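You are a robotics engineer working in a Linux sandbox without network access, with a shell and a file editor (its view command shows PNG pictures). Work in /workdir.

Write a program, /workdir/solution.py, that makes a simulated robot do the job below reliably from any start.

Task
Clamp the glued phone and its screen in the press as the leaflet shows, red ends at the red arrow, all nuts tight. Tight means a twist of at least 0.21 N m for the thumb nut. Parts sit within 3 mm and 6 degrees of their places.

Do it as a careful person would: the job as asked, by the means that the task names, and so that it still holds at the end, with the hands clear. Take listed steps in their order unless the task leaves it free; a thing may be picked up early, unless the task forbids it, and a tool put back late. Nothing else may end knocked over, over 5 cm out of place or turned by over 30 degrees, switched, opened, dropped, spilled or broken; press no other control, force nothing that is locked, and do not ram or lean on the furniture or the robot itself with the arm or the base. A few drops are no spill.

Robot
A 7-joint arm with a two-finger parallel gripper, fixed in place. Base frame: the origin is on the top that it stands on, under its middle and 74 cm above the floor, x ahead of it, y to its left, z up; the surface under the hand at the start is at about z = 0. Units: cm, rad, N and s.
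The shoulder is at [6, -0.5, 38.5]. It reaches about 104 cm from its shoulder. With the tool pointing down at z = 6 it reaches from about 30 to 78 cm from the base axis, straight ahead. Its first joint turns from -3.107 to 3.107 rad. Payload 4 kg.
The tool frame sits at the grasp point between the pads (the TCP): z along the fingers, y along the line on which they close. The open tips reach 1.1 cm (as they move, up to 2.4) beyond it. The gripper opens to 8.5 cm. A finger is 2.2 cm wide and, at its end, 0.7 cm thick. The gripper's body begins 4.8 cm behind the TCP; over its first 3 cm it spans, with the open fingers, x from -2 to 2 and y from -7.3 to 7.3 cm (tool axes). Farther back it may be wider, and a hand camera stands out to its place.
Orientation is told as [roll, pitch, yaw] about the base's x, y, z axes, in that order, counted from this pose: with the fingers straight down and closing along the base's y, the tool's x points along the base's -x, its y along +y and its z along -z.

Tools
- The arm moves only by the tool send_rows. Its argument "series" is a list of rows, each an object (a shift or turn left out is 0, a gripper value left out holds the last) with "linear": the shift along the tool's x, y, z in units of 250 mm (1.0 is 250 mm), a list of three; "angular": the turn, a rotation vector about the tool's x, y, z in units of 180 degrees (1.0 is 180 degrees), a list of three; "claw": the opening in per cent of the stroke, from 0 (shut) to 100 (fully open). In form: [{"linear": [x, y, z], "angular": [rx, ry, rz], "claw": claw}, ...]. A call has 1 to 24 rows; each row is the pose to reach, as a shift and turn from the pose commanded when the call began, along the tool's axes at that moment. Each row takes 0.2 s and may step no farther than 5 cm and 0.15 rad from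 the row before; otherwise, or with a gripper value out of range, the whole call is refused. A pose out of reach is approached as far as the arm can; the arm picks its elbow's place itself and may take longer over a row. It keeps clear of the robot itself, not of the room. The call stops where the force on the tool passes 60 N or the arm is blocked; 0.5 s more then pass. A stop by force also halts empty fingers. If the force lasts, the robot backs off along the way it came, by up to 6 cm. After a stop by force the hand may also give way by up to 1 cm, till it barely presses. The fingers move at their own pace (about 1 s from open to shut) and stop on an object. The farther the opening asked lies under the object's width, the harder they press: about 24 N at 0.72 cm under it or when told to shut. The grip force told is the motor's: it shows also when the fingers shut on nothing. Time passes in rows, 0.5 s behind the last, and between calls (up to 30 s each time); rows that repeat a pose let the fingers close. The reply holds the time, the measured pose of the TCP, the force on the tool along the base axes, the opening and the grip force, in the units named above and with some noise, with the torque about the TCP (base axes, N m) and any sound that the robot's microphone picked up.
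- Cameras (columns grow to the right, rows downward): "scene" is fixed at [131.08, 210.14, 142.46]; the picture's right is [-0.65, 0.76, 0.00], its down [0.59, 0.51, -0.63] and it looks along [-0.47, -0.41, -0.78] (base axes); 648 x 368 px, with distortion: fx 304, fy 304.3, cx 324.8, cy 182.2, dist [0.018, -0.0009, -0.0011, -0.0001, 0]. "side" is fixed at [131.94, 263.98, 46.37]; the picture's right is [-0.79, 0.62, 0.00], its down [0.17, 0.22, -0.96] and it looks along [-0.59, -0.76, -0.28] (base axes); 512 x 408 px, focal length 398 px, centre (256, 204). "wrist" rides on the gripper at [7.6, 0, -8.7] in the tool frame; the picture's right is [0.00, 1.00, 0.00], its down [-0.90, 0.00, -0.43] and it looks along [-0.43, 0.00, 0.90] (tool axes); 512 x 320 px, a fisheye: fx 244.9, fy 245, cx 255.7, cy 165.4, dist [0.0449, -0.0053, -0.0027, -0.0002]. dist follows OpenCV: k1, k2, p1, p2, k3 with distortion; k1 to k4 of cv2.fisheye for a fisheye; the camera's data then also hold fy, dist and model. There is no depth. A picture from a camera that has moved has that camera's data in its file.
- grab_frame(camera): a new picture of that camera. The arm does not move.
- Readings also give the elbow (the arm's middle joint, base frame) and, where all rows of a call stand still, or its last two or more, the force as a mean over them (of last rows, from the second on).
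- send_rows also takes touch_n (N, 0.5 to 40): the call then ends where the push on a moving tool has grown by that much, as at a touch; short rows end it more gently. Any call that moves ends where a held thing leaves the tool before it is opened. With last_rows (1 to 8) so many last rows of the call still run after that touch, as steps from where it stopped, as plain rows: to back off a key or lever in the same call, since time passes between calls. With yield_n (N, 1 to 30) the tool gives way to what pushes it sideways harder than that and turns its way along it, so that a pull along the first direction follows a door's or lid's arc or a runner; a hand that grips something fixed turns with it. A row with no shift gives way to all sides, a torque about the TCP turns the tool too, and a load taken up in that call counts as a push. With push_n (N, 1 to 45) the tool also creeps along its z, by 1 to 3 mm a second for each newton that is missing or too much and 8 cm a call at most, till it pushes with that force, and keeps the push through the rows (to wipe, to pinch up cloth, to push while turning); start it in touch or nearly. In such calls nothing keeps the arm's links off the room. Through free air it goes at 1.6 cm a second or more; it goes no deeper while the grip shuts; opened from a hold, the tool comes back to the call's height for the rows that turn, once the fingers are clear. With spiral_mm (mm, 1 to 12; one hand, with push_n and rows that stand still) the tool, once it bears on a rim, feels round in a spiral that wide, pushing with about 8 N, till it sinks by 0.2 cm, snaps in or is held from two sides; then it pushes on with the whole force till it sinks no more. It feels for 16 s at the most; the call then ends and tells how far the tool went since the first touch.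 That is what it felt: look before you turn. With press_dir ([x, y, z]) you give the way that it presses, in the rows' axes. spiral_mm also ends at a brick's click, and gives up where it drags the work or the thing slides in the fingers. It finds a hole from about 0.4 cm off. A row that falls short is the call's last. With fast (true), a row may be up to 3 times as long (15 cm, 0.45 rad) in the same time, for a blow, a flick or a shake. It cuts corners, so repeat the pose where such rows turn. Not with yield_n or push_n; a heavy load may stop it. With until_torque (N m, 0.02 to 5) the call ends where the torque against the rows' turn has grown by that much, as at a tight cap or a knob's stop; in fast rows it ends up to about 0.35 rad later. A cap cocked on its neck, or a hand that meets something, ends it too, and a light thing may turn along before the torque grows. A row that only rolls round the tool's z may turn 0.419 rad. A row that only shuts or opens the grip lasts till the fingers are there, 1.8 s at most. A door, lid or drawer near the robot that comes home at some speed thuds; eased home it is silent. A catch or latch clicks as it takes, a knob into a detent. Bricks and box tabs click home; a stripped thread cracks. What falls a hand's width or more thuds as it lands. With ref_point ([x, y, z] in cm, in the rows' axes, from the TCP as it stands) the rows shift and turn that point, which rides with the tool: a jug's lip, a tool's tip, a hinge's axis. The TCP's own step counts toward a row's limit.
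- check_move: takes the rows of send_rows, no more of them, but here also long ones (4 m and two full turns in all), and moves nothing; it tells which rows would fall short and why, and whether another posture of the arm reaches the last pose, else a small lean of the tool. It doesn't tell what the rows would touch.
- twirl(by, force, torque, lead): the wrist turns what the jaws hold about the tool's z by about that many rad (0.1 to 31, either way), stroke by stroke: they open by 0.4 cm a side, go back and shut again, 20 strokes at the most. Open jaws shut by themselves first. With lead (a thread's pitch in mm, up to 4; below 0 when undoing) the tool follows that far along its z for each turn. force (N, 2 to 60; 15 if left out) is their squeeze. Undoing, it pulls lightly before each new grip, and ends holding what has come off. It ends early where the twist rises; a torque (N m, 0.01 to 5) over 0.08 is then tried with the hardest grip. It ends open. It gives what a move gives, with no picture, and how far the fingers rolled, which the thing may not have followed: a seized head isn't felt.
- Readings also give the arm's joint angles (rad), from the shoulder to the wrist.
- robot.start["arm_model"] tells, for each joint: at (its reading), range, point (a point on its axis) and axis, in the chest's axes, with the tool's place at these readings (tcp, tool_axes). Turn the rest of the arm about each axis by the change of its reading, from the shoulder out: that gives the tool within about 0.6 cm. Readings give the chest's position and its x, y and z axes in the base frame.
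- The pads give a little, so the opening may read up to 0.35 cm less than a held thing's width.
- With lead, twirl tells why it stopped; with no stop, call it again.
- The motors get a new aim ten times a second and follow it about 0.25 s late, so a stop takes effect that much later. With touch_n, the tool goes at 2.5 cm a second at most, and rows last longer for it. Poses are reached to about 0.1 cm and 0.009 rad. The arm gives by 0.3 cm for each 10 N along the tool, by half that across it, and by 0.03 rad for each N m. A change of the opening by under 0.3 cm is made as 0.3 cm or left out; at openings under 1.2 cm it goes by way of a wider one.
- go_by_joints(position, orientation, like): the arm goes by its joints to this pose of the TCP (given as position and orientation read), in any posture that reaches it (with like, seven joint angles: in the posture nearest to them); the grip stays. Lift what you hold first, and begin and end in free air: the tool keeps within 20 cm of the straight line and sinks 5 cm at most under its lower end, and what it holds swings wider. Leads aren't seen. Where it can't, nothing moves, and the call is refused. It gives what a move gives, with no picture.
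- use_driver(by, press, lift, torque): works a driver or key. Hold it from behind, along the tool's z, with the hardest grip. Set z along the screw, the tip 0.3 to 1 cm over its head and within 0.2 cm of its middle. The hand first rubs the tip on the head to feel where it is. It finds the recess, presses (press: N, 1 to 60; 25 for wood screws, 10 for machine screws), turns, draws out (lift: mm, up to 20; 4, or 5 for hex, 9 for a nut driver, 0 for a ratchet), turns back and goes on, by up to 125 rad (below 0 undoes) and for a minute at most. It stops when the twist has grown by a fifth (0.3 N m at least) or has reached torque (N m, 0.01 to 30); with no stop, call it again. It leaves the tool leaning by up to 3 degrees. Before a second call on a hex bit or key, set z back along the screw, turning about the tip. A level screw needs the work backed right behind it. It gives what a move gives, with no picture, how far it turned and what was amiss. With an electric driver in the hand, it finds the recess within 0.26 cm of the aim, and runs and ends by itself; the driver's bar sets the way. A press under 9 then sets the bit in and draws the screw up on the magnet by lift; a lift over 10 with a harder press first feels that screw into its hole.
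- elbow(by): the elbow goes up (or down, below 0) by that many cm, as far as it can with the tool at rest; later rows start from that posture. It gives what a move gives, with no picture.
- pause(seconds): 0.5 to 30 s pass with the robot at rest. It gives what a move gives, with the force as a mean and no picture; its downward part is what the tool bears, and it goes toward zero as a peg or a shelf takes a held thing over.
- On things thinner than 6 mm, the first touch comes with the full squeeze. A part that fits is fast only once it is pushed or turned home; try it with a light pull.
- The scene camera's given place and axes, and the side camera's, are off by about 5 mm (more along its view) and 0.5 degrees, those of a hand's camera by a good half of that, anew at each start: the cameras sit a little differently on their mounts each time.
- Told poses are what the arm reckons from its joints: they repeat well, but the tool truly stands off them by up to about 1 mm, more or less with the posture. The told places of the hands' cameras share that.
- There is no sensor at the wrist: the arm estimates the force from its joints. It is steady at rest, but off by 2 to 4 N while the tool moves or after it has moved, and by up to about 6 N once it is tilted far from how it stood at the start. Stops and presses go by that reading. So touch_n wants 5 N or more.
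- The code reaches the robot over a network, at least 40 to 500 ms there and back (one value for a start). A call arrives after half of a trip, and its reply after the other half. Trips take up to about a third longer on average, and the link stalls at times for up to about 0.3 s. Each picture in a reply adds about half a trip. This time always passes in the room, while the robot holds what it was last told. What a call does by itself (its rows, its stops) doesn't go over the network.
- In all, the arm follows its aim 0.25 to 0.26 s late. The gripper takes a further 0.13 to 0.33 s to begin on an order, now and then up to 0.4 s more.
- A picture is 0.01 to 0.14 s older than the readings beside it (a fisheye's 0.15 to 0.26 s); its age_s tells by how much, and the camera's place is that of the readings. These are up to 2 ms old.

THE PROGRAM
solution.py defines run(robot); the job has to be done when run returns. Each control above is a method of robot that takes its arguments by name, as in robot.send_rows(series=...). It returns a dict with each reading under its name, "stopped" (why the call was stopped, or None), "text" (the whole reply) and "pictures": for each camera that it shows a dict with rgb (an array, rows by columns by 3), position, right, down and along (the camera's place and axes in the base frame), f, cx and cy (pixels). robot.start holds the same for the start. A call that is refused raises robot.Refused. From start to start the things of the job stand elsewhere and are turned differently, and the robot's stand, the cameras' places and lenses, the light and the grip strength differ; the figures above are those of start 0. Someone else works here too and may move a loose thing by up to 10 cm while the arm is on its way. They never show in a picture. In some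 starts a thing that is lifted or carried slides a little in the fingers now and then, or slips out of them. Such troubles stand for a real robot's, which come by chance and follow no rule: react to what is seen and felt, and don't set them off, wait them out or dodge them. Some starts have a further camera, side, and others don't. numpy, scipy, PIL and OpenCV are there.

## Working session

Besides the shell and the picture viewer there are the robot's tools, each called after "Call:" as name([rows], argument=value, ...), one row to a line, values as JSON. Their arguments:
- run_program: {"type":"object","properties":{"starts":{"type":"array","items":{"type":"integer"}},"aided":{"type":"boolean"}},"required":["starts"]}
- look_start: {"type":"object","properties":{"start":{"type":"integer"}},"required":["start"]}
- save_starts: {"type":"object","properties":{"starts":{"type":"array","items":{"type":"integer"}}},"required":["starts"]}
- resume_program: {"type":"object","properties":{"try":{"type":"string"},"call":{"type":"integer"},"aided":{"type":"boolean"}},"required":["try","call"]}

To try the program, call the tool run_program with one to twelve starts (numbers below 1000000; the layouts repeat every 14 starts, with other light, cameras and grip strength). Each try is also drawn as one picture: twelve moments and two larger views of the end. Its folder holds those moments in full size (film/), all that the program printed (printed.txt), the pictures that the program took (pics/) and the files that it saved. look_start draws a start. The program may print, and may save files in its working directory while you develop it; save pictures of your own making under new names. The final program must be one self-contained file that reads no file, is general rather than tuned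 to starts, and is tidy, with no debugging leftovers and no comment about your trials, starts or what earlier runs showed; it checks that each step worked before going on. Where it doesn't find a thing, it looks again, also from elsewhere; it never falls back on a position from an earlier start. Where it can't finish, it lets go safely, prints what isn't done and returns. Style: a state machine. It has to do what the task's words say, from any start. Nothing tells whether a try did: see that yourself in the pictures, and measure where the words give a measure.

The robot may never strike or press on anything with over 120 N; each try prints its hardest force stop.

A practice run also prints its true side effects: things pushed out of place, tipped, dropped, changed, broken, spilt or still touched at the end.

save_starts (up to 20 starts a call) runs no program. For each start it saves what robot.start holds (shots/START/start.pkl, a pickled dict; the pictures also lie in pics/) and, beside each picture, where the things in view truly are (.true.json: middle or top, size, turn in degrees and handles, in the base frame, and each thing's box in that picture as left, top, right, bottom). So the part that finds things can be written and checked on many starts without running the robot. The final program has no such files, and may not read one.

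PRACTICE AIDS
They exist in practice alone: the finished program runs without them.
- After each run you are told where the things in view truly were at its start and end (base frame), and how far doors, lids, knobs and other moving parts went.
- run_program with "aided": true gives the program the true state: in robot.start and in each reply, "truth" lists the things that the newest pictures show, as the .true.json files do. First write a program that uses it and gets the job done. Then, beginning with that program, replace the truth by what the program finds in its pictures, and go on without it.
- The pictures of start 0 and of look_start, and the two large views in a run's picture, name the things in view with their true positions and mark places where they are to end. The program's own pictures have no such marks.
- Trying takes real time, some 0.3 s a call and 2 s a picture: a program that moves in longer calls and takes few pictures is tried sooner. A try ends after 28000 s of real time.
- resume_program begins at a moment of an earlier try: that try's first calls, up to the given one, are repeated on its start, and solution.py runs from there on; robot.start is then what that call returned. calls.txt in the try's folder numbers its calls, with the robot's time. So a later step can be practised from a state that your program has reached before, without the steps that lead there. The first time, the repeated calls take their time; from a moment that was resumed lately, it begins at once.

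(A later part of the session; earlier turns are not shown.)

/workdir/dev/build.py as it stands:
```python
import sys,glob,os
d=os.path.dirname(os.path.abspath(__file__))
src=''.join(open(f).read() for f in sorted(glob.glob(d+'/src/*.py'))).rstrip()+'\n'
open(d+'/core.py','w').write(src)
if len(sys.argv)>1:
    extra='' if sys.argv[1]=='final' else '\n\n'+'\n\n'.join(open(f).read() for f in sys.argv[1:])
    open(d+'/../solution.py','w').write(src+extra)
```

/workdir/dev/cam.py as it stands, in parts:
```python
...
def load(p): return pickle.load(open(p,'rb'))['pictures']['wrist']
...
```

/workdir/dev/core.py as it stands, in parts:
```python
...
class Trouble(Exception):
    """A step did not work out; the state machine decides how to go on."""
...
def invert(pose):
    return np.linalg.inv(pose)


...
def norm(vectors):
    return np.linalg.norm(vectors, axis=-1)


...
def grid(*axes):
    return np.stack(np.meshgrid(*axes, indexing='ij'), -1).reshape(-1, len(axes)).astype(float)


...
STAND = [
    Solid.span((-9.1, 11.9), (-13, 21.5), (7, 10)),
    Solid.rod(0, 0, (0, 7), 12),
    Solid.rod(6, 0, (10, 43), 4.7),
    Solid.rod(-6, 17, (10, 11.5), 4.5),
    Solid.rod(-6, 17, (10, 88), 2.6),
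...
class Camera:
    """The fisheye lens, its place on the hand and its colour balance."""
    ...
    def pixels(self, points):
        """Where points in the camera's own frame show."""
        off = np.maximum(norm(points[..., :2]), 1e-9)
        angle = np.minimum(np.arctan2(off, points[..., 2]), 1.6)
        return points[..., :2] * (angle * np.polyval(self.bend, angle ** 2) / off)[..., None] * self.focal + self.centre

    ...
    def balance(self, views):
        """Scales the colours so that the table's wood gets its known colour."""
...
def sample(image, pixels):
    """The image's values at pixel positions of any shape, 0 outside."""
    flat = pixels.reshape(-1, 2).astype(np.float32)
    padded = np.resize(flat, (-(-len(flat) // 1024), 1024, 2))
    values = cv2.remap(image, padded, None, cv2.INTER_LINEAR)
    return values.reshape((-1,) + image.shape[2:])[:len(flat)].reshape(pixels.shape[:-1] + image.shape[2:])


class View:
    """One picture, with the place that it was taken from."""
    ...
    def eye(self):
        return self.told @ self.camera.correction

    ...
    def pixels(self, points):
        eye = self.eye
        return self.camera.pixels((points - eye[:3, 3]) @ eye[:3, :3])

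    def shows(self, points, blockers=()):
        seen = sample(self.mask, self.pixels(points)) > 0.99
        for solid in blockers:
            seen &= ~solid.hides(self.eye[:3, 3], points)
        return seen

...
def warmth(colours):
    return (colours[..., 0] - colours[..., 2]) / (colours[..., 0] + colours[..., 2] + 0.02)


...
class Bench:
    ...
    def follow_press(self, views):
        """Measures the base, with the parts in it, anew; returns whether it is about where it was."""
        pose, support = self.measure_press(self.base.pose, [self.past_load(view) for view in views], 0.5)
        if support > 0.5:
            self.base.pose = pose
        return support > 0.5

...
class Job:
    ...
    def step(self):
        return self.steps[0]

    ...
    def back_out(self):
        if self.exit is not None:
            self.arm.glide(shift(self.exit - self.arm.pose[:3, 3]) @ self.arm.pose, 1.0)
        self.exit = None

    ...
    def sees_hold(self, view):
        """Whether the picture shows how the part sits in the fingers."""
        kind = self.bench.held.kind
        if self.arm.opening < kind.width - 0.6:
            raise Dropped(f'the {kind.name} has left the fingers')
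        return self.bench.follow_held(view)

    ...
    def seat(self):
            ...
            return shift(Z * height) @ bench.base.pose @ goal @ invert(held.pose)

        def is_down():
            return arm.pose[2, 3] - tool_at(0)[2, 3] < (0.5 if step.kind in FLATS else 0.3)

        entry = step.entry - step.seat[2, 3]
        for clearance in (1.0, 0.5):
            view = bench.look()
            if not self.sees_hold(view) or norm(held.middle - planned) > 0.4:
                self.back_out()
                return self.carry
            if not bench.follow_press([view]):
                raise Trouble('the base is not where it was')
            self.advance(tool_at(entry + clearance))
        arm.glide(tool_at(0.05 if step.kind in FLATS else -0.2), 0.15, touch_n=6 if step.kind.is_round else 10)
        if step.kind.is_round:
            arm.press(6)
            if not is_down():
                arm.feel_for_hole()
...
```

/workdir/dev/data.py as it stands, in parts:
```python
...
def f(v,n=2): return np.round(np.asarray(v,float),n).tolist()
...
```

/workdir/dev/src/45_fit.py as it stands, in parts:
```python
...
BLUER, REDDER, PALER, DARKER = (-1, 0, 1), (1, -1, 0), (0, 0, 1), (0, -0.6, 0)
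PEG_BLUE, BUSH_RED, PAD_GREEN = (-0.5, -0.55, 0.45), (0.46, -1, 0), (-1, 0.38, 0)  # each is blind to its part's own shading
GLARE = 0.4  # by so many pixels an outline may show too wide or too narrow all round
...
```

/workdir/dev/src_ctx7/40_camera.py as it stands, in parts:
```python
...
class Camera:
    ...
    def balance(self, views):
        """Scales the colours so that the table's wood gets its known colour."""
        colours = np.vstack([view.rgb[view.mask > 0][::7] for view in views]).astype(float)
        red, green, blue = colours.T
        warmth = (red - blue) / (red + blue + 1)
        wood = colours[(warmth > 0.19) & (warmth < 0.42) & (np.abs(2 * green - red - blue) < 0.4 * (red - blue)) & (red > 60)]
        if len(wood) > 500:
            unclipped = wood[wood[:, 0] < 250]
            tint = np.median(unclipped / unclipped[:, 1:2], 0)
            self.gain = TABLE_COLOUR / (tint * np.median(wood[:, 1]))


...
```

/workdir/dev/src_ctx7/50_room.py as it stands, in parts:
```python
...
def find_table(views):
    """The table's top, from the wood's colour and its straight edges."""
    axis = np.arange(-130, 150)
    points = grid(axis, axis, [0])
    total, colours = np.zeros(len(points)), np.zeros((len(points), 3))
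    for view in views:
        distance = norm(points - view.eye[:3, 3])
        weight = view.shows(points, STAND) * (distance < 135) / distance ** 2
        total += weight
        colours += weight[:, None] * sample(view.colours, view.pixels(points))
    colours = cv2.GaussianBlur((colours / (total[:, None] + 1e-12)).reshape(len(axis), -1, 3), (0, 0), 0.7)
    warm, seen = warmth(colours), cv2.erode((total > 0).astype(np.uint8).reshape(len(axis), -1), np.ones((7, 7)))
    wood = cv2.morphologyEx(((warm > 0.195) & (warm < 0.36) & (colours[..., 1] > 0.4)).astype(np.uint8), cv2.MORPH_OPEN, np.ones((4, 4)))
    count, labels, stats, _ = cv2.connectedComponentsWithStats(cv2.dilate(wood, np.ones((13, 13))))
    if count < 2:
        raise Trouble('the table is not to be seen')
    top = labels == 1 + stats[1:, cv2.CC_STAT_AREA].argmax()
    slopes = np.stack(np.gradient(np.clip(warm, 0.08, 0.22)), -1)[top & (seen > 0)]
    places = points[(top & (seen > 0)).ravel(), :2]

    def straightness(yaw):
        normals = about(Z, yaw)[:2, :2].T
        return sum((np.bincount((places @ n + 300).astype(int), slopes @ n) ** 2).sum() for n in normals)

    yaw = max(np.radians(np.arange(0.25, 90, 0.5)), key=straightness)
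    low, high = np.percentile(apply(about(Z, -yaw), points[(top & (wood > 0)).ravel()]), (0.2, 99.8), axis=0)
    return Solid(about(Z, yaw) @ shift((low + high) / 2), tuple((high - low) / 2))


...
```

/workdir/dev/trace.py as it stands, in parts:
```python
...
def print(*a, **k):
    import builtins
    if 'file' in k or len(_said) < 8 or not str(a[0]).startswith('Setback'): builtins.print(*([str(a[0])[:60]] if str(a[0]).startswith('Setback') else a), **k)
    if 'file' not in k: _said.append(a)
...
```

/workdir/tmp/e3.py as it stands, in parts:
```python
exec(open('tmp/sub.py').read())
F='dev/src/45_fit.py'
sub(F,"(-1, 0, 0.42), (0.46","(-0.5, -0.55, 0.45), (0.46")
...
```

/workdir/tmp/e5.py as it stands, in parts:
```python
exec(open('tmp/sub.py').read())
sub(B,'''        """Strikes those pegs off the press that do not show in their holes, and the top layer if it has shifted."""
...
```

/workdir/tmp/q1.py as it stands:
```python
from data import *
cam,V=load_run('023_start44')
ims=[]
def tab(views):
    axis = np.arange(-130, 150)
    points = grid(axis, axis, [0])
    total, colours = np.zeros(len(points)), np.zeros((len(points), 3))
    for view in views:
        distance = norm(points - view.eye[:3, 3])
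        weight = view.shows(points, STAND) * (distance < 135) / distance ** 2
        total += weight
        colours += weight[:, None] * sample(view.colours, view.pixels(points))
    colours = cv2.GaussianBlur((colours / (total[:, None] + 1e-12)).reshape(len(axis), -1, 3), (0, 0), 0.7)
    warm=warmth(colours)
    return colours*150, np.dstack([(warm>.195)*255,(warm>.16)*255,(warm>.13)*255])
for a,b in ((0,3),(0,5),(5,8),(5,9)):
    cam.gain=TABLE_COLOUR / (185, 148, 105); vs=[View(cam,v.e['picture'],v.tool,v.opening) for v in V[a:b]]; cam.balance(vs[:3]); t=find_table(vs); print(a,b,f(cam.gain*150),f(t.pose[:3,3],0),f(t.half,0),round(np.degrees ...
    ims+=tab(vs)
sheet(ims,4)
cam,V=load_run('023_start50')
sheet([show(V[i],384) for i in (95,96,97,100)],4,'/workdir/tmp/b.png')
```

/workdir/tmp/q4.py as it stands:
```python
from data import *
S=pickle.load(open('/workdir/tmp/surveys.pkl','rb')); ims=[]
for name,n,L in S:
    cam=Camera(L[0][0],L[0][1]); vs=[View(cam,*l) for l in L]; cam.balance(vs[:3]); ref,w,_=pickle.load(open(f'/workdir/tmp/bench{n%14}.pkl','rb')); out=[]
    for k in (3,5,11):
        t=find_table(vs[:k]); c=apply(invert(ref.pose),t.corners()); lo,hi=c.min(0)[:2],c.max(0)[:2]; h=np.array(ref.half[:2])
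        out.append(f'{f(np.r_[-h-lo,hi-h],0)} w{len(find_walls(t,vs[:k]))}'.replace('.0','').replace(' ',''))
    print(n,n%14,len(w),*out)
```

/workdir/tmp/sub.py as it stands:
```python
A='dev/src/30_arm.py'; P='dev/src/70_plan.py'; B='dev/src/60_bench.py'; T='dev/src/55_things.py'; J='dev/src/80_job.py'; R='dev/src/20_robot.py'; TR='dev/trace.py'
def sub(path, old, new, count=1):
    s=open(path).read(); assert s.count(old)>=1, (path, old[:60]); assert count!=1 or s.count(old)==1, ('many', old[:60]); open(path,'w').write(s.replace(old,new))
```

```bash
cd /workdir && cat > tmp/q5.py <<'EOF'
from data import *
S=pickle.load(open('/workdir/tmp/surveys.pkl','rb')); ims=[]
def tab(views):
    axis = np.arange(-130, 150)
    points = grid(axis, axis, [0])
    total, colours = np.zeros(len(points)), np.zeros((len(points), 3))
    for view in views:
        distance = norm(points - view.eye[:3, 3])
        weight = view.shows(points, STAND) * (distance < 135) / distance ** 2
        total += weight
        colours += weight[:, None] * sample(view.colours, view.pixels(points))
    return points,cv2.GaussianBlur((colours / (total[:, None] + 1e-12)).reshape(len(axis), -1, 3), (0, 0), 0.7).reshape(-1,3)
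for name,n,L in S:
  for a in ((0,5) if n==44 else (0,)):
    cam=Camera(L[0][0],L[0][1]); vs=[View(cam,*l) for l in L[a:a+3]]; cam.balance(vs[:3]); ref,w,_=pickle.load(open(f'/workdir/tmp/bench{n%14}.pkl','rb'))
    p,c=tab(vs); warm=warmth(c); y=(c[:,1]-c[:,2])/(c[:,1]+c[:,2]+.02); d=ref.distance(p); 
    tin=cv2.erode(((d<=0)&(warm>.08)&(warm<.36)&(c[:,1]>.4)).astype(np.uint8).reshape(280,280),np.ones((5,5))).ravel()>0; fl=(d>15)&(warm>.07)&(c[:,1]>.4)
    print(n,'table warm',f(np.percentile(warm[tin],(1,10,50))),'y',f(np.percentile(y[tin],(1,10,50)),3),'g',f(np.percentile(c[tin,1],(50,90,99))),'| floor',*([f(np.percentile(warm[fl],(50,90,99))),f(np.percentile(y[fl],(50,90,99)),3),f(np.percentile(c[fl,1],(50,90,99)))] if fl.sum()>20 else []))
EOF
./py tmp/q5.py
```

```text
0 table warm [0.15, 0.17, 0.24] y [0.085, 0.096, 0.141] g [1.11, 1.26, 1.35] | floor [0.13, 0.15, 0.16] [0.081, 0.095, 0.104] [0.78, 0.93, 1.12]
14 table warm [0.19, 0.22, 0.25] y [0.11, 0.128, 0.15] g [1.01, 1.08, 1.11] | floor [0.11, 0.15, 0.16] [0.062, 0.088, 0.097] [0.8, 0.98, 1.11]
15 table warm [0.2, 0.22, 0.25] y [0.111, 0.127, 0.153] g [1.0, 1.09, 1.1] | floor [0.11, 0.13, 0.16] [0.068, 0.088, 0.099] [1.02, 1.24, 1.34]
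19 table warm [0.15, 0.18, 0.24] y [0.076, 0.101, 0.147] g [1.05, 1.29, 1.38] | floor [0.1, 0.12, 0.13] [0.06, 0.068, 0.075] [0.66, 0.97, 1.04]
27 table warm [0.11, 0.15, 0.25] y [0.072, 0.086, 0.149] g [1.02, 1.22, 1.28] | floor [0.12, 0.13, 0.14] [0.071, 0.078, 0.09] [0.83, 0.92, 1.22]
4 table warm [0.2, 0.21, 0.25] y [0.112, 0.126, 0.156] g [1.02, 1.16, 1.27] | floor [0.11, 0.12, 0.13] [0.07, 0.083, 0.096] [0.99, 1.16, 1.58]
6 table warm [0.17, 0.21, 0.25] y [0.09, 0.125, 0.152] g [1.01, 1.09, 1.2] | floor [0.09, 0.11, 0.12] [0.049, 0.065, 0.072] [0.67, 0.77, 0.82]
1 table warm [0.14, 0.16, 0.24] y [0.075, 0.086, 0.145] g [1.04, 1.31, 1.38] | floor [0.13, 0.13, 0.14] [0.071, 0.076, 0.078] [0.74, 0.89, 0.91]
12 table warm [0.18, 0.22, 0.25] y [0.101, 0.128, 0.149] g [1.02, 1.08, 1.15] | floor [0.11, 0.12, 0.15] [0.068, 0.078, 0.091] [0.84, 1.22, 1.33]
2 table warm [0.2, 0.22, 0.25] y [0.113, 0.127, 0.151] g [0.98, 1.04, 1.07] | floor [0.11, 0.13, 0.16] [0.063, 0.077, 0.095] [1.01, 1.18, 1.24]
18 table warm [0.18, 0.22, 0.25] y [0.105, 0.127, 0.153] g [1.01, 1.08, 1.14] | floor [0.09, 0.11, 0.14] [0.05, 0.065, 0.082] [1.21, 1.44, 1.55]
20 table warm [0.19, 0.23, 0.26] y [0.109, 0.135, 0.158] g [1.0, 1.07, 1.13] | floor [0.11, 0.12, 0.13] [0.064, 0.07, 0.082] [0.92, 0.99, 1.06]
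22 table warm [0.18, 0.21, 0.25] y [0.095, 0.122, 0.156] g [0.97, 1.08, 1.17] | floor [0.1, 0.14, 0.15] [0.053, 0.077, 0.084] [0.97, 1.13, 1.22]
24 table warm [0.2, 0.23, 0.26] y [0.116, 0.134, 0.162] g [0.98, 1.06, 1.13] | floor [0.09, 0.11, 0.14] [0.052, 0.068, 0.087] [1.04, 1.19, 1.26]
25 table warm [0.17, 0.2, 0.24] y [0.093, 0.116, 0.141] g [1.01, 1.11, 1.19] | floor [0.1, 0.11, 0.12] [0.059, 0.069, 0.074] [0.58, 0.68, 0.78]
33 table warm [0.15, 0.18, 0.25] y [0.081, 0.104, 0.153] g [1.09, 1.21, 1.26] | floor [0.11, 0.15, 0.15] [0.066, 0.086, 0.089] [0.64, 1.06, 1.1]
35 table warm [0.17, 0.22, 0.25] y [0.09, 0.124, 0.155] g [0.98, 1.07, 1.16] | floor [0.1, 0.14, 0.15] [0.064, 0.088, 0.095] [0.86, 1.0, 1.06]
41 table warm [0.2, 0.22, 0.25] y [0.116, 0.127, 0.153] g [1.0, 1.09, 1.14] | floor [0.11, 0.13, 0.15] [0.064, 0.079, 0.094] [1.01, 1.37, 1.47]
23 table warm [0.17, 0.21, 0.25] y [0.095, 0.122, 0.153] g [1.01, 1.12, 1.18] | floor [0.12, 0.14, 0.15] [0.061, 0.074, 0.083] [0.77, 0.85, 0.9]
42 table warm [0.14, 0.17, 0.23] y [0.075, 0.089, 0.135] g [1.13, 1.24, 1.31] | floor [0.11, 0.12, 0.13] [0.068, 0.078, 0.083] [0.53, 0.82, 1.04]
45 table warm [0.2, 0.22, 0.26] y [0.106, 0.131, 0.157] g [0.99, 1.06, 1.11] | floor [0.1, 0.14, 0.15] [0.054, 0.08, 0.089] [1.02, 1.21, 1.28]
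46 table warm [0.18, 0.21, 0.25] y [0.095, 0.124, 0.155] g [0.99, 1.05, 1.13] | floor [0.11, 0.12, 0.13] [0.068, 0.078, 0.092] [0.7, 0.98, 1.02]
47 table warm [0.17, 0.2, 0.25] y [0.092, 0.113, 0.152] g [1.0, 1.11, 1.14] | floor [0.09, 0.11, 0.12] [0.051, 0.063, 0.071] [0.65, 0.78, 0.8]
48 table warm [0.18, 0.22, 0.25] y [0.099, 0.127, 0.152] g [1.0, 1.08, 1.13] | floor [0.11, 0.12, 0.15] [0.064, 0.078, 0.1] [0.89, 1.01, 1.06]
49 table warm [0.18, 0.21, 0.26] y [0.1, 0.123, 0.158] g [0.99, 1.08, 1.11] | floor [0.11, 0.13, 0.14] [0.06, 0.084, 0.097] [0.84, 0.98, 1.01]
50 table warm [0.19, 0.22, 0.26] y [0.106, 0.13, 0.156] g [1.0, 1.06, 1.09] | floor [0.11, 0.12, 0.12] [0.065, 0.073, 0.091] [0.76, 1.04, 1.08]
51 table warm [0.19, 0.2, 0.25] y [0.103, 0.116, 0.152] g [1.02, 1.1, 1.15] | floor [0.12, 0.12, 0.14] [0.068, 0.073, 0.085] [0.98, 1.08, 1.14]
52 table warm [0.19, 0.22, 0.26] y [0.11, 0.13, 0.159] g [1.02, 1.08, 1.12] | floor [0.12, 0.13, 0.14] [0.074, 0.085, 0.096] [0.86, 1.18, 1.22]
55 table warm [0.17, 0.19, 0.26] y [0.093, 0.109, 0.156] g [1.0, 1.14, 1.21] | floor [0.13, 0.16, 0.17] [0.073, 0.09, 0.096] [0.74, 0.9, 1.0]
43 table warm [0.19, 0.21, 0.25] y [0.102, 0.122, 0.152] g [1.0, 1.05, 1.11] | floor [0.12, 0.14, 0.16] [0.066, 0.081, 0.095] [0.92, 1.11, 1.18]
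44 table warm [0.11, 0.15, 0.21] y [0.085, 0.104, 0.14] g [1.03, 1.09, 1.15] | floor [0.09, 0.1, 0.13] [0.047, 0.054, 0.07] [0.99, 1.1, 1.13]
44 table warm [0.09, 0.12, 0.17] y [0.091, 0.1, 0.129] g [1.12, 1.21, 1.26] | floor [0.11, 0.13, 0.14] [0.063, 0.074, 0.079] [0.84, 0.91, 1.05]
53 table warm [0.15, 0.18, 0.24] y [0.082, 0.099, 0.145] g [1.04, 1.23, 1.31] | floor [0.1, 0.12, 0.13] [0.057, 0.068, 0.076] [0.75, 0.9, 0.98]
54 table warm [0.18, 0.22, 0.26] y [0.097, 0.128, 0.159] g [0.96, 1.08, 1.16] | floor [0.11, 0.15, 0.15] [0.057, 0.082, 0.087] [0.82, 1.06, 1.18]
```

```bash
cd /workdir && cat > tmp/e6.py <<'EOF'
exec(open('tmp/sub.py').read())
sub('dev/src/45_fit.py',"""PEG_BLUE, BUSH_RED, PAD_GREEN = (-0.5, -0.55, 0.45), (0.46, -1, 0), (-1, 0.38, 0)  # each is blind to its part's own shading""",
"""PEG_BLUE, BUSH_RED, PAD_GREEN = (-0.5, -0.55, 0.45), (0.46, -1, 0), (-0.7, 1.1, -0.7)  # little swayed by the part's own shading""")
sub('dev/src/50_room.py',"""    wood = cv2.morphologyEx(((warm > 0.195) & (warm < 0.36) & (colours[..., 1] > 0.4)).astype(np.uint8), cv2.MORPH_OPEN, np.ones((4, 4)))
""","""    yellow = warmth(colours[..., [1, 0, 2]])  # wood shows yellow where its red is overexposed
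    wood = ((warm > 0.195) & (warm < 0.36) & (colours[..., 1] > 0.4)) | ((warm > 0.05) & (yellow > np.maximum(0.085, 0.7 * warm)))
    wood = cv2.morphologyEx(wood.astype(np.uint8), cv2.MORPH_OPEN, np.ones((4, 4)))
""")
sub('dev/src/40_camera.py',"""        if len(wood) > 500:
            unclipped = wood[wood[:, 0] < 250]
""","""        unclipped = wood[wood[:, 0] < 0.96 * np.percentile(red, 99.5)]
        if len(unclipped) > 500:
""")
sub(J,"""            if not self.sees_hold(view) or norm(held.middle - planned) > 0.4:
                self.back_out()
""","""            if not self.sees_hold(view):
                raise Trouble(f'the {step.kind.name} does not show clearly in the fingers')
            if norm(held.middle - planned) > 0.4:
                self.back_out()
""")
sub(B,"""        if support > 0.5:
            self.held.pose = invert(view.tool) @ pose
        return support > 0.5""","""        if support > 0.45:
            self.held.pose = invert(view.tool) @ pose
        return support > 0.45""")
EOF
python3 tmp/e6.py && python3 dev/build.py dev/trace.py && ./py tmp/q4.py | awk '{print}' | tail -35 | cut -c1-80; ./py tmp/q1.py
```

```text
0 0 2 [-1,-1,-23,-4]w3 [-1,-1,1,-1]w3 [0,-1,11,-1]w3
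14 0 2 [-0,-1,0,-1]w2 [-0,-2,-0,-1]w2 [-0,-1,-0,-1]w2
15 1 2 [-1,1,20,-1]w2 [-0,1,20,-1]w2 [-0,1,16,-1]w2
19 5 2 [-1,0,-1,-1]w3 [-1,1,1,-0]w2 [-0,1,1,0]w2
27 13 1 [-1,-0,12,-0]w3 [-0,-0,12,0]w2 [-0,0,13,1]w2
4 4 2 [-0,-1,1,0]w2 [-0,0,0,0]w2 [-1,0,-0,0]w2
6 6 2 [0,0,0,-0]w3 [0,0,0,0]w2 [0,1,0,-0]w2
1 1 2 [-0,1,-16,-3]w3 [-1,0,51,-2]w3 [-1,0,1,-1]w2
12 12 2 [-0,-18,-0,-1]w2 [-0,1,-0,-1]w2 [-1,-1,-0,0]w2
2 2 2 [-1,-1,-0,0]w2 [-1,1,0,-0]w2 [0,1,-0,-0]w2
18 4 2 [1,0,1,0]w3 [-0,0,0,-0]w2 [-0,0,-0,-0]w2
20 6 2 [1,1,1,1]w2 [1,1,1,1]w2 [1,1,1,1]w2
22 8 2 [-1,1,0,-0]w3 [1,1,1,0]w2 [1,-0,1,-0]w2
24 10 2 [0,-0,-1,-0]w3 [0,-0,-0,-1]w2 [0,-0,-0,-1]w2
25 11 3 [-0,-0,-0,1]w2 [-0,0,-0,0]w2 [0,1,-0,-0]w2
33 5 2 [-0,1,0,-1]w3 [-0,2,1,-1]w2 [-0,2,1,-0]w2
35 7 2 [0,0,2,1]w3 [0,0,2,1]w2 [0,0,2,1]w2
41 13 1 [1,-16,11,0]w2 [1,-3,13,0]w2 [-0,-1,12,1]w2
23 9 2 [-0,2,0,-1]w2 [-0,1,1,-1]w3 [0,1,1,-1]w3
42 0 2 [1,0,-22,-2]w3 [0,-0,0,-1]w3 [0,-1,0,-1]w2
45 3 2 [-1,-1,-0,-1]w3 [-1,-0,4,-0]w2 [-0,0,1,0]w2
46 4 2 [-0,-1,0,-0]w2 [-0,1,0,-0]w2 [-0,0,-0,-0]w2
47 5 2 [-0,2,1,0]w2 [0,2,1,0]w2 [-0,2,1,0]w2
48 6 2 [1,1,1,35]w3 [1,1,1,35]w3 [1,1,1,35]w3
49 7 2 [1,1,1,5]w2 [0,1,2,1]w2 [0,1,2,1]w2
50 8 2 [2,1,-0,1]w2 [2,1,1,1]w2 [2,1,1,1]w2
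51 9 2 [-0,2,-1,-1]w3 [0,2,-0,-1]w3 [0,2,1,-1]w2
52 10 2 [0,-0,-1,-1]w2 [0,-0,-0,-1]w2 [0,-0,-0,-1]w2
55 13 1 [-0,0,12,-0]w2 [0,-0,16,0]w2 [0,-0,12,0]w2
43 1 2 [-2,1,0,-1]w3 [-0,1,0,-1]w3 [-1,0,0,-1]w2
44 2 2 [-1,1,-3,-1]w3 [-1,1,-3,-2]w3 [-0,1,-3,-2]w3
53 11 3 [-0,0,-16,-1]w3 [-1,1,0,0]w3 [-1,1,0,0]w3
54 12 2 [0,-1,0,-0]w3 [0,-1,0,-0]w2 [-0,-1,0,0]w2
0 3 [0.71, 0.74, 0.79] [55.0, 10.0, 0.0] [65.0, 41.0, 0.0] 45 3
0 5 [0.71, 0.74, 0.79] [55.0, 10.0, 0.0] [66.0, 41.0, 0.0] 45 3
5 8 [0.73, 0.78, 0.82] [52.0, 7.0, 0.0] [62.0, 41.0, 0.0] 45 3
5 9 [0.73, 0.78, 0.82] [52.0, 7.0, 0.0] [62.0, 41.0, 0.0] 45 3
```

```bash
cd /workdir && for r in 42 43 51 52 53 47; do echo "== $r"; grep -n "AFTER_SETBACK" runs/023_start$r/log.txt | cut -c1-140; done; for r in 42 43 44 46 47 48 49 51 52 53 54; do echo $r $(grep -E "^(DRAG|PARK|SLIDE|SEARCH|EXAMINE|TIGHTEN|UNSCREW|REOPEN|SCREW|REACH)" runs/023_start$r/log.txt | awk '{print $1}' | sort | uniq -c | awk '{printf "%s:%s ",$2,$1}') states $(grep -c "^[A-Z]" runs/023_start$r/log.txt); done
```

```text
== 42
167:AFTER_SETBACK #177 peg left 15 (483s) stopped in row 11: the held thing left the tool; the commanded pose is now the measured one
300:AFTER_SETBACK #309 pad left 13 (708s) stopped in row 10: the held thing left the tool; the commanded pose is now the measured one
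489:AFTER_SETBACK #498 plate left 9 (1125s) the plate does not go down to its seat
== 43
362:AFTER_SETBACK #350 screen left 11 (789s) the fingers missed the screen
520:AFTER_SETBACK #501 bush left 8 (1100s) the bush is not where it was
== 51
102:AFTER_SETBACK #124 peg left 17 (431s) the held thing left the tool; the commanded pose is now the measured one
512:AFTER_SETBACK #507 bush left 8 (1012s) the bush is not where it was
== 52
73:AFTER_SETBACK #99 peg left 18 (412s) the peg has left the fingers
127:AFTER_SETBACK #154 peg left 18 (497s) the held thing left the tool; the commanded pose is now the measured one
343:AFTER_SETBACK #364 pad left 13 (825s) the pad is not where it was
== 53
147:AFTER_SETBACK #155 peg left 16 (465s) the peg does not go down to its seat
== 47
483:AFTER_SETBACK #489 bush left 8 (981s) the held thing left the tool; the commanded pose is now the measured one
42 DRAG:2 EXAMINE:9 PARK:1 REACH_NUT:13 SCREW:24 TIGHTEN:3 states 202
43 DRAG:1 EXAMINE:6 PARK:2 REACH_NUT:13 SCREW:24 TIGHTEN:3 states 195
44 DRAG:1 EXAMINE:4 REACH_NUT:14 SCREW:24 TIGHTEN:3 states 188
46 DRAG:1 EXAMINE:6 PARK:5 REACH_NUT:15 SCREW:24 SEARCH:1 SLIDE_PRESS:2 TIGHTEN:3 states 214
47 EXAMINE:5 PARK:2 REACH_NUT:16 SCREW:23 SLIDE_PRESS:1 TIGHTEN:3 states 192
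48 EXAMINE:4 PARK:2 REACH_NUT:17 SCREW:24 SLIDE_PRESS:1 TIGHTEN:3 states 187
49 EXAMINE:4 REACH_NUT:17 SCREW:24 SLIDE_PRESS:1 TIGHTEN:3 states 179
51 DRAG:1 EXAMINE:7 PARK:1 REACH_NUT:14 SCREW:24 TIGHTEN:3 states 199
52 EXAMINE:8 PARK:2 REACH_NUT:16 SCREW:24 TIGHTEN:3 states 209
53 DRAG:1 EXAMINE:5 PARK:2 REACH_NUT:14 SCREW:24 TIGHTEN:3 states 194
54 EXAMINE:3 REACH_NUT:12 SCREW:24 TIGHTEN:3 states 174
```

```bash
cd /workdir && cat > tmp/e7.py <<'EOF'
exec(open('tmp/sub.py').read())
sub('dev/src/50_room.py',"""    yellow = warmth(colours[..., [1, 0, 2]])  # wood shows yellow where its red is overexposed
    wood = ((warm > 0.195) & (warm < 0.36) & (colours[..., 1] > 0.4)) | ((warm > 0.05) & (yellow > np.maximum(0.085, 0.7 * warm)))
""","""    green, yellow = colours[..., 1], warmth(colours[..., [1, 0, 2]])
    overexposed = (green > 1) & (warm > 0.08) & (yellow > np.maximum(0.085, 0.68 * warm)) & (yellow < 0.16)  # its red is clipped
    wood = ((green > 0.4) & (warm > 0.195) & (warm < 0.36)) | overexposed
""")
EOF
python3 tmp/e7.py && python3 dev/build.py dev/trace.py && ./py tmp/q4.py | grep -E "[0-9][0-9][],]" | cut -c1-80; ./py tmp/q1.py
```

```text
0 0 2 [-1,-1,-23,-4]w3 [-1,-1,1,-1]w3 [0,-0,1,-1]w2
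27 13 1 [-1,-0,12,-0]w3 [-0,-0,12,0]w2 [-0,0,13,1]w2
1 1 2 [-0,1,-16,-3]w3 [-1,0,1,-2]w3 [-1,0,1,-1]w2
12 12 2 [-0,-18,-0,-1]w2 [-0,1,-0,-1]w2 [-1,-1,-0,0]w2
41 13 1 [1,-16,11,0]w2 [1,-3,13,0]w2 [-0,-1,12,1]w2
42 0 2 [1,0,-22,-2]w3 [0,-0,0,-1]w3 [0,-1,0,-1]w2
55 13 1 [-0,0,12,-0]w2 [0,-0,12,0]w2 [0,-0,12,0]w2
53 11 3 [-0,0,-16,-1]w3 [-1,1,0,0]w3 [-1,1,0,0]w3
0 3 [0.71, 0.74, 0.79] [55.0, 10.0, 0.0] [65.0, 41.0, 0.0] 45 3
0 5 [0.71, 0.74, 0.79] [55.0, 10.0, 0.0] [66.0, 41.0, 0.0] 45 3
5 8 [0.73, 0.78, 0.82] [52.0, 7.0, 0.0] [61.0, 41.0, 0.0] 45 3
5 9 [0.73, 0.78, 0.82] [52.0, 7.0, 0.0] [61.0, 41.0, 0.0] 45 3
```

```bash
cd /workdir && sed -n 476,505p runs/023_start42/log.txt | cut -c1-170; echo; sed -n 347,385p runs/023_start43/log.txt | cut -c1-170; echo; sed -n 136,160p runs/023_start53/log.txt | cut -c1-170
```

```text
  #484 send_rows  t 1108 [44.82, -16.25, 15.14] F [-1.0, -0.0, -2.0] g 23.7 op 3.15 
CARRY #484 plate left 9 (1102s)
  fit plate v112x1 s=0.66 d=[-0.03, 0.04, -0.02] r=[0.2, 0.4, -0.2] z=10.89 err [-0.02, 0.08, -0.01] yaw 0.9 tilt 0.1/0
  move cost 0.1 at [42.3, 27.2, 8.6] lean 12 q [0.6, 0.8, -0.0, 1.6, -0.0, 0.9, 0.0] 
SEAT #489 plate left 9 (1110s)
  fit plate v113x1 s=0.66 d=[-0.07, -0.03, -0.2] r=[1.3, -1.5, 2.1] z=9.60 err [-0.17, -0.11, -0.1] yaw 0.8 tilt 2.0/1
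  fit base v113x1 s=0.72 d=[0.02, 0.03, 0.0] r=[0.0, 0.0, -0.2] z=0.07 err [-0.02, 0.12, 0.07] yaw 0.7 tilt 0.0/0
  #492 send_rows {'touch_n': 10} t 1120 [42.56, 27.42, 13.61] F [-1.0, -0.0, -0.0] g 23.5 op 3.15 
  fit plate v114x1 s=0.66 d=[-0.03, -0.04, 0.02] r=[-0.4, 0.2, 0.1] z=9.23 err [-0.14, -0.07, -0.17] yaw 0.9 tilt 0.3/2
  fit base v114x1 s=0.71 d=[-0.01, 0.01, -0.0] r=[0.0, 0.0, -0.0] z=0.07 err [-0.03, 0.13, 0.07] yaw 0.7 tilt 0.0/0
  #495 send_rows {'touch_n': 10} t 1123 [42.53, 27.37, 13.16] F [-0.0, 1.0, -1.0] g 23.2 op 3.15 
  #496 send_rows {'touch_n': 10} t 1126 [42.52, 27.4, 12.27] F [-2.0, -1.0, 0.0] g 23.2 op 3.15 stopped in row 11: the force on the tool changed by as much as was asked; 
  fit plate v115x1 s=0.62 d=[0.06, 0.03, 0.0] r=[0.4, -0.9, 0.2] z=7.88 err [-0.23, -0.15, -0.12] yaw 0.5 tilt 0.8/1
AFTER_SETBACK #498 plate left 9 (1125s) the plate does not go down to its seat
RECOVER #498 plate left 9 (1125s)
  #499 send_rows  t 1130 [42.24, 27.17, 13.95] F [-2.0, 1.0, -0.0] g 23.3 op 3.15 
CARRY #499 plate left 9 (1128s)
  fit plate v116x1 s=0.63 d=[-0.01, -0.0, -0.02] r=[0.0, -0.0, 0.0] z=9.51 err [-0.22, -0.17, -0.19] yaw 0.8 tilt 0.9/1
PARK #501 plate left 9 (1130s)
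  fit plate v117x1 s=0.67 d=[-0.0, 0.03, 0.03] r=[-0.3, -0.2, -0.1] z=6.51 err [0.11, -0.13, -0.19] yaw 0.9 tilt 0.2/2
  #506 send_rows {'touch_n': 10} t 1144 [51.83, 47.74, 5.34] F [0.0, 1.0, -1.0] g 23.8 op 3.15 
  #507 send_rows {'touch_n': 6} t 1146 [51.99, 47.86, 4.46] F [-2.0, 0.0, 1.0] g 23.8 op 3.15 stopped in row 8: the force on the tool changed by as much as was asked; the
  #508 send_rows {'claw': 48} t 1148 [51.89, 47.79, 4.45] F [0.0, -0.0, 2.0] g 0.1 op 4.08 
  #509 send_rows  t 1150 [51.93, 47.84, 10.94] F [-1.0, 1.0, 1.0] g 0.1 op 4.08 
  move cost 0.7 at [51.9, 47.8, 4.4] lean 14 q [0.9, 1.3, -0.0, 0.5, 0.2, 1.5, 0.9] 
CHOOSE #509 plate left 9 (1147s)
  move cost 0.7 at [51.9, 47.8, 4.4] lean 14 q [0.9, 1.3, -0.0, 0.5, 0.2, 1.5, 0.9] 
EXAMINE #509 plate left 9 (1147s)
  things []
  missing {} walls 2 seated 10 

  move cost 0.8 at [69.3, 34.5, 1.8] lean 0 q [0.5, 1.3, -0.0, 0.4, -0.0, 1.4, 0.6] 
TAKE #339 screen left 11 (776s)
  #340 send_rows {'claw': 91} t 670 [68.93, 34.21, 8.24] F [1.0, -0.0, -1.0] g 0.0 op 7.79 
  fit screen v80x1 s=0.81 d=[-0.0, 0.03, 0.07] r=[0.5, 0.4, -0.1] z=0.07 err [0.01, 0.06, 0.12] yaw -0.1 tilt 0.8/0
  fit screen v80x1 s=0.80 d=[-0.01, -0.01, 0.0] r=[0.0, 0.0, 0.0] z=0.00 err [-0.0, 0.05, 0.05] yaw -0.1 tilt 0.0/0
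  fit screen v80x1 s=0.81 d=[0.01, 0.01, 0.07] r=[0.6, 0.5, -0.0] z=0.08 err [0.01, 0.06, 0.13] yaw -0.1 tilt 0.8/0
  fit screen v80x1 s=0.81 d=[-0.01, -0.01, 0.0] r=[0.0, 0.0, -0.0] z=0.00 err [-0.0, 0.05, 0.05] yaw -0.1 tilt 0.0/0
  #345 send_rows {'touch_n': 10} t 680 [69.3, 34.54, 6.27] F [1.0, 1.0, 1.0] g 0.2 op 7.79 
  fit screen v81x1 s=0.91 d=[0.01, 0.01, 0.06] r=[0.2, 0.2, -0.1] z=0.06 err [0.0, 0.06, 0.11] yaw -0.2 tilt 0.3/0
  fit screen v81x1 s=0.91 d=[-0.01, -0.01, 0.01] r=[-0.0, 0.0, -0.0] z=0.01 err [-0.0, 0.05, 0.06] yaw -0.2 tilt 0.0/0
  fit screen v81x2 s=0.87 d=[0.01, 0.01, 0.05] r=[0.3, 0.2, 0.0] z=0.06 err [0.0, 0.06, 0.11] yaw -0.2 tilt 0.4/0
  fit screen v81x2 s=0.87 d=[-0.01, -0.01, 0.01] r=[-0.0, 0.0, -0.0] z=0.01 err [-0.01, 0.05, 0.06] yaw -0.2 tilt 0.0/0
  #348 send_rows {'touch_n': 10} t 684 [69.24, 34.49, 3.4] F [1.0, 1.0, -0.0] g 0.1 op 7.79 
  #349 send_rows {'touch_n': 8} t 686 [69.28, 34.6, 1.89] F [0.0, -1.0, 0.0] g 0.0 op 7.79 
  #350 send_rows {'claw': 57} t 687 [69.47, 34.78, 2.32] F [1.0, 0.0, 4.0] g 1.4 op 4.92 
AFTER_SETBACK #350 screen left 11 (789s) the fingers missed the screen
RECOVER #350 screen left 11 (789s)
  #351 send_rows {'claw': 91} t 690 [69.47, 34.78, 2.33] F [1.0, -0.0, -1.0] g 0.0 op 7.79 
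  #352 send_rows  t 692 [69.28, 34.34, 12.36] F [1.0, -0.0, -1.0] g 0.0 op 7.79 
CHOOSE #352 screen left 11 (792s)
EXAMINE #352 screen left 11 (792s)
  things []
  missing {} walls 2 seated 8 
CHOOSE #362 screen left 11 (808s)
  move cost 1.4 at [69.8, 34.5, 1.8] lean 0 q [0.5, 1.4, -0.0, 0.3, 0.0, 1.5, -2.6] 
TAKE #362 screen left 11 (810s)
  #363 send_rows {'claw': 91} t 721 [69.8, 31.01, 15.62] F [1.0, 0.0, -0.0] g 0.1 op 7.79 
  fit screen v85x1 s=1.00 d=[0.01, -0.04, 0.17] r=[-0.6, 0.5, -0.0] z=0.16 err [0.02, 0.02, 0.21] yaw -0.3 tilt 0.7/0
  fit screen v85x1 s=1.00 d=[0.02, 0.03, 0.01] r=[-0.0, 0.0, 0.0] z=0.01 err [0.04, 0.05, 0.06] yaw -0.3 tilt 0.0/0
  fit screen v85x1 s=1.00 d=[-0.02, -0.03, 0.15] r=[-0.5, 0.5, -0.0] z=0.16 err [0.02, 0.01, 0.21] yaw -0.3 tilt 0.7/0
  fit screen v85x1 s=1.00 d=[0.02, 0.03, 0.01] r=[-0.0, 0.0, 0.0] z=0.01 err [0.04, 0.05, 0.06] yaw -0.3 tilt 0.0/0
  #369 send_rows {'touch_n': 10} t 741 [69.81, 34.45, 6.32] F [1.0, -1.0, -1.0] g 0.1 op 7.79 
  fit screen v86x1 s=0.95 d=[-0.04, -0.03, 0.07] r=[-0.1, 0.2, -0.0] z=0.07 err [-0.0, 0.02, 0.12] yaw -0.3 tilt 0.2/0
  fit screen v86x1 s=0.95 d=[0.01, 0.02, 0.02] r=[0.0, -0.0, -0.0] z=0.02 err [0.01, 0.04, 0.07] yaw -0.3 tilt 0.0/0
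  fit screen v86x2 s=0.97 d=[0.0, -0.01, 0.06] r=[0.0, 0.5, -0.0] z=0.07 err [0.01, 0.02, 0.12] yaw -0.3 tilt 0.5/0
  fit screen v86x2 s=0.97 d=[0.01, 0.01, 0.02] r=[0.0, 0.0, 0.0] z=0.02 err [0.02, 0.04, 0.07] yaw -0.3 tilt 0.0/0
  #372 send_rows {'touch_n': 10} t 744 [69.73, 34.41, 3.45] F [1.0, -1.0, -1.0] g 0.1 op 7.79 
  #373 send_rows {'touch_n': 8} t 746 [69.81, 34.52, 1.78] F [1.0, 0.0, -2.0] g 0.1 op 7.79 
  #374 send_rows {'claw': 57} t 748 [69.88, 34.46, 1.96] F [1.0, -0.0, 0.0] g 35.8 op 5.87 

  fit peg v35x1 s=0.76 d=[-0.0, 0.01, -0.02] r=[0.4, 0.0, 0.0] z=9.82 err [0.12, -0.04, 0.02] yaw 0.0 tilt 0.3/2
  fit base v35x1 s=0.98 d=[0.01, -0.01, -0.0] r=[0.0, 0.0, -0.1] z=-0.01 err [0.11, -0.03, -0.01] yaw 0.4 tilt 0.0/0
  #147 send_rows {'touch_n': 10} t 316 [48.93, 10.09, 6.33] F [-0.0, 0.0, 0.0] g 36.3 op 1.4 
  fit peg v36x1 s=1.00 d=[0.01, -0.03, 0.02] r=[-0.1, -0.0, 0.0] z=2.40 err [0.05, -0.12, -0.0] yaw 0.0 tilt 0.2/2
  fit base v36x1 s=0.84 d=[-0.0, -0.01, 0.02] r=[0.0, 0.0, -0.2] z=0.01 err [0.1, -0.04, 0.01] yaw 0.2 tilt 0.0/0
  #150 send_rows {'touch_n': 10} t 318 [48.93, 10.16, 5.85] F [-0.0, 0.0, 0.0] g 10.8 op 1.37 
  #151 send_rows {'touch_n': 6} t 319 [48.92, 10.17, 5.85] F [-1.0, 0.0, -0.0] g 36.6 op 1.37 stopped in row 4: the force on the tool changed by as much as was asked; the
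  #152 send_rows {'push_n': 6} t 321 [48.94, 10.17, 5.85] F [-3.0, -0.0, 7.0] g 37.0 op 1.37 
  #153 send_rows {'spiral_mm': 4, 'push_n': 10} t 337 [49.12, 9.87, 5.71] F [-0.0, 8.0, 6.0] g 36.4 op 1.4 
   KEY the tool went since the first touch [0.18, -0.29, -0.16]
  fit peg v37x1 s=0.00 d=[0.0, 0.0, 0.0] r=[0.0, -0.0, -0.0] z=1.74 err [0.12, -0.16, 1.24] yaw 0.0 tilt 0.7/7
AFTER_SETBACK #155 peg left 16 (465s) the peg does not go down to its seat
RECOVER #155 peg left 16 (465s)
  #156 send_rows  t 341 [48.92, 9.64, 13.4] F [-1.0, -0.0, -1.0] g 36.8 op 1.4 
  #158 send_rows  t 344 [49.06, 10.23, 13.84] F [-1.0, -1.0, -1.0] g 36.9 op 1.4 
CARRY #158 peg left 16 (469s)
  fit peg v38x1 s=0.00 d=[0.0, 0.0, 0.0] r=[0.0, -0.0, 0.0] z=9.84 err [0.05, -0.4, 1.24] yaw 0.0 tilt 0.6/15
PARK #160 peg left 16 (470s)
  fit peg v39x1 s=0.30 d=[0.08, -0.28, -0.21] r=[0.1, 0.0, -0.0] z=6.26 err [0.08, 0.02, 1.06] yaw 0.0 tilt 0.1/14
  #165 send_rows {'touch_n': 10} t 360 [49.96, -2.2, 5.19] F [-1.0, -1.0, 6.0] g 36.8 op 1.4 
  #166 send_rows {'touch_n': 6} t 362 [49.96, -2.18, 5.2] F [0.0, -0.0, 2.0] g 36.5 op 1.4 stopped in row 3: the force on the tool changed by as much as was asked; the co
  #167 send_rows {'claw': 27} t 363 [49.94, -2.3, 5.21] F [1.0, 0.0, 1.0] g 0.1 op 2.27 
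  #168 send_rows  t 365 [49.84, -2.21, 10.4] F [1.0, -2.0, -2.0] g 0.1 op 2.24 
  move cost 0.4 at [49.9, -2.2, 4.0] lean 2 q [-0.5, 0.9, -0.6, 1.9, 0.7, 0.7, -1.9] 
CHOOSE #168 peg left 16 (487s)
```

```bash
cd /workdir && cat tmp/h.py; for r in 42 43 44 46 50 51 53; do ./py tmp/h.py 023_start$r | cut -c1-200 | tail -6; done
```

```text
from data import *
for run in sys.argv[1:]:
    cam,views=load_run(run+'/../'+run) if 0 else load_run(run); print(run); last=None; state=None
    for i,v in enumerate(views):
        if v.state=='drag': print('  drag',i,v.part.kind.name,f(v.part.middle,1),round(np.degrees(yaw_of(v.part.pose))),'tilt',round(np.degrees(tilt_of(v.part.pose))))
        for t in v.truth or []:
            if t['name']=='stacking board' and (last is None or norm(np.array(t['centre'])-last)>0.3): last=np.array(t['centre']); print('  ',i,v.state,t['centre'],t['yaw'])
023_start42
   3 survey [72.7, 41.0, 0.6] -144.0
  drag 52 peg [37.0, -12.0, 0.8] -4 tilt 90
  drag 96 pad [77.2, 18.6, 0.6] 109 tilt 2
023_start43
   5 survey [63.3, 51.7, 0.6] -149.0
  drag 95 pad [77.2, 49.1, 1.4] 144 tilt 8
023_start44
   20 survey [73.6, 38.5, 0.6] -148.0
  drag 88 screen [90.9, 41.9, 0.8] 52 tilt 8
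   94 carry [74.2, 38.5, 0.6] -149.0
023_start46
   4 survey [3.0, 28.0, 0.6] 0.0
  drag 83 screen [-4.7, 23.8, 1.2] -1 tilt 1
023_start50
   4 survey [-1.1, 30.3, 0.6] -7.0
  drag 64 phone [6.1, 25.0, 1.7] -6 tilt 1
023_start51
   3 survey [71.5, 44.8, 0.6] -151.0
  drag 97 pad [81.9, 40.1, 1.2] 103 tilt 6
023_start53
   3 survey [81.5, 32.0, 0.6] -146.0
  drag 97 pad [95.4, 27.8, 1.0] 142 tilt 4
```

```bash
cd /workdir && cp -r dev/src dev/src_ctx8
python3 dev/build.py dev/trace.py
```

```text
(no output)
```

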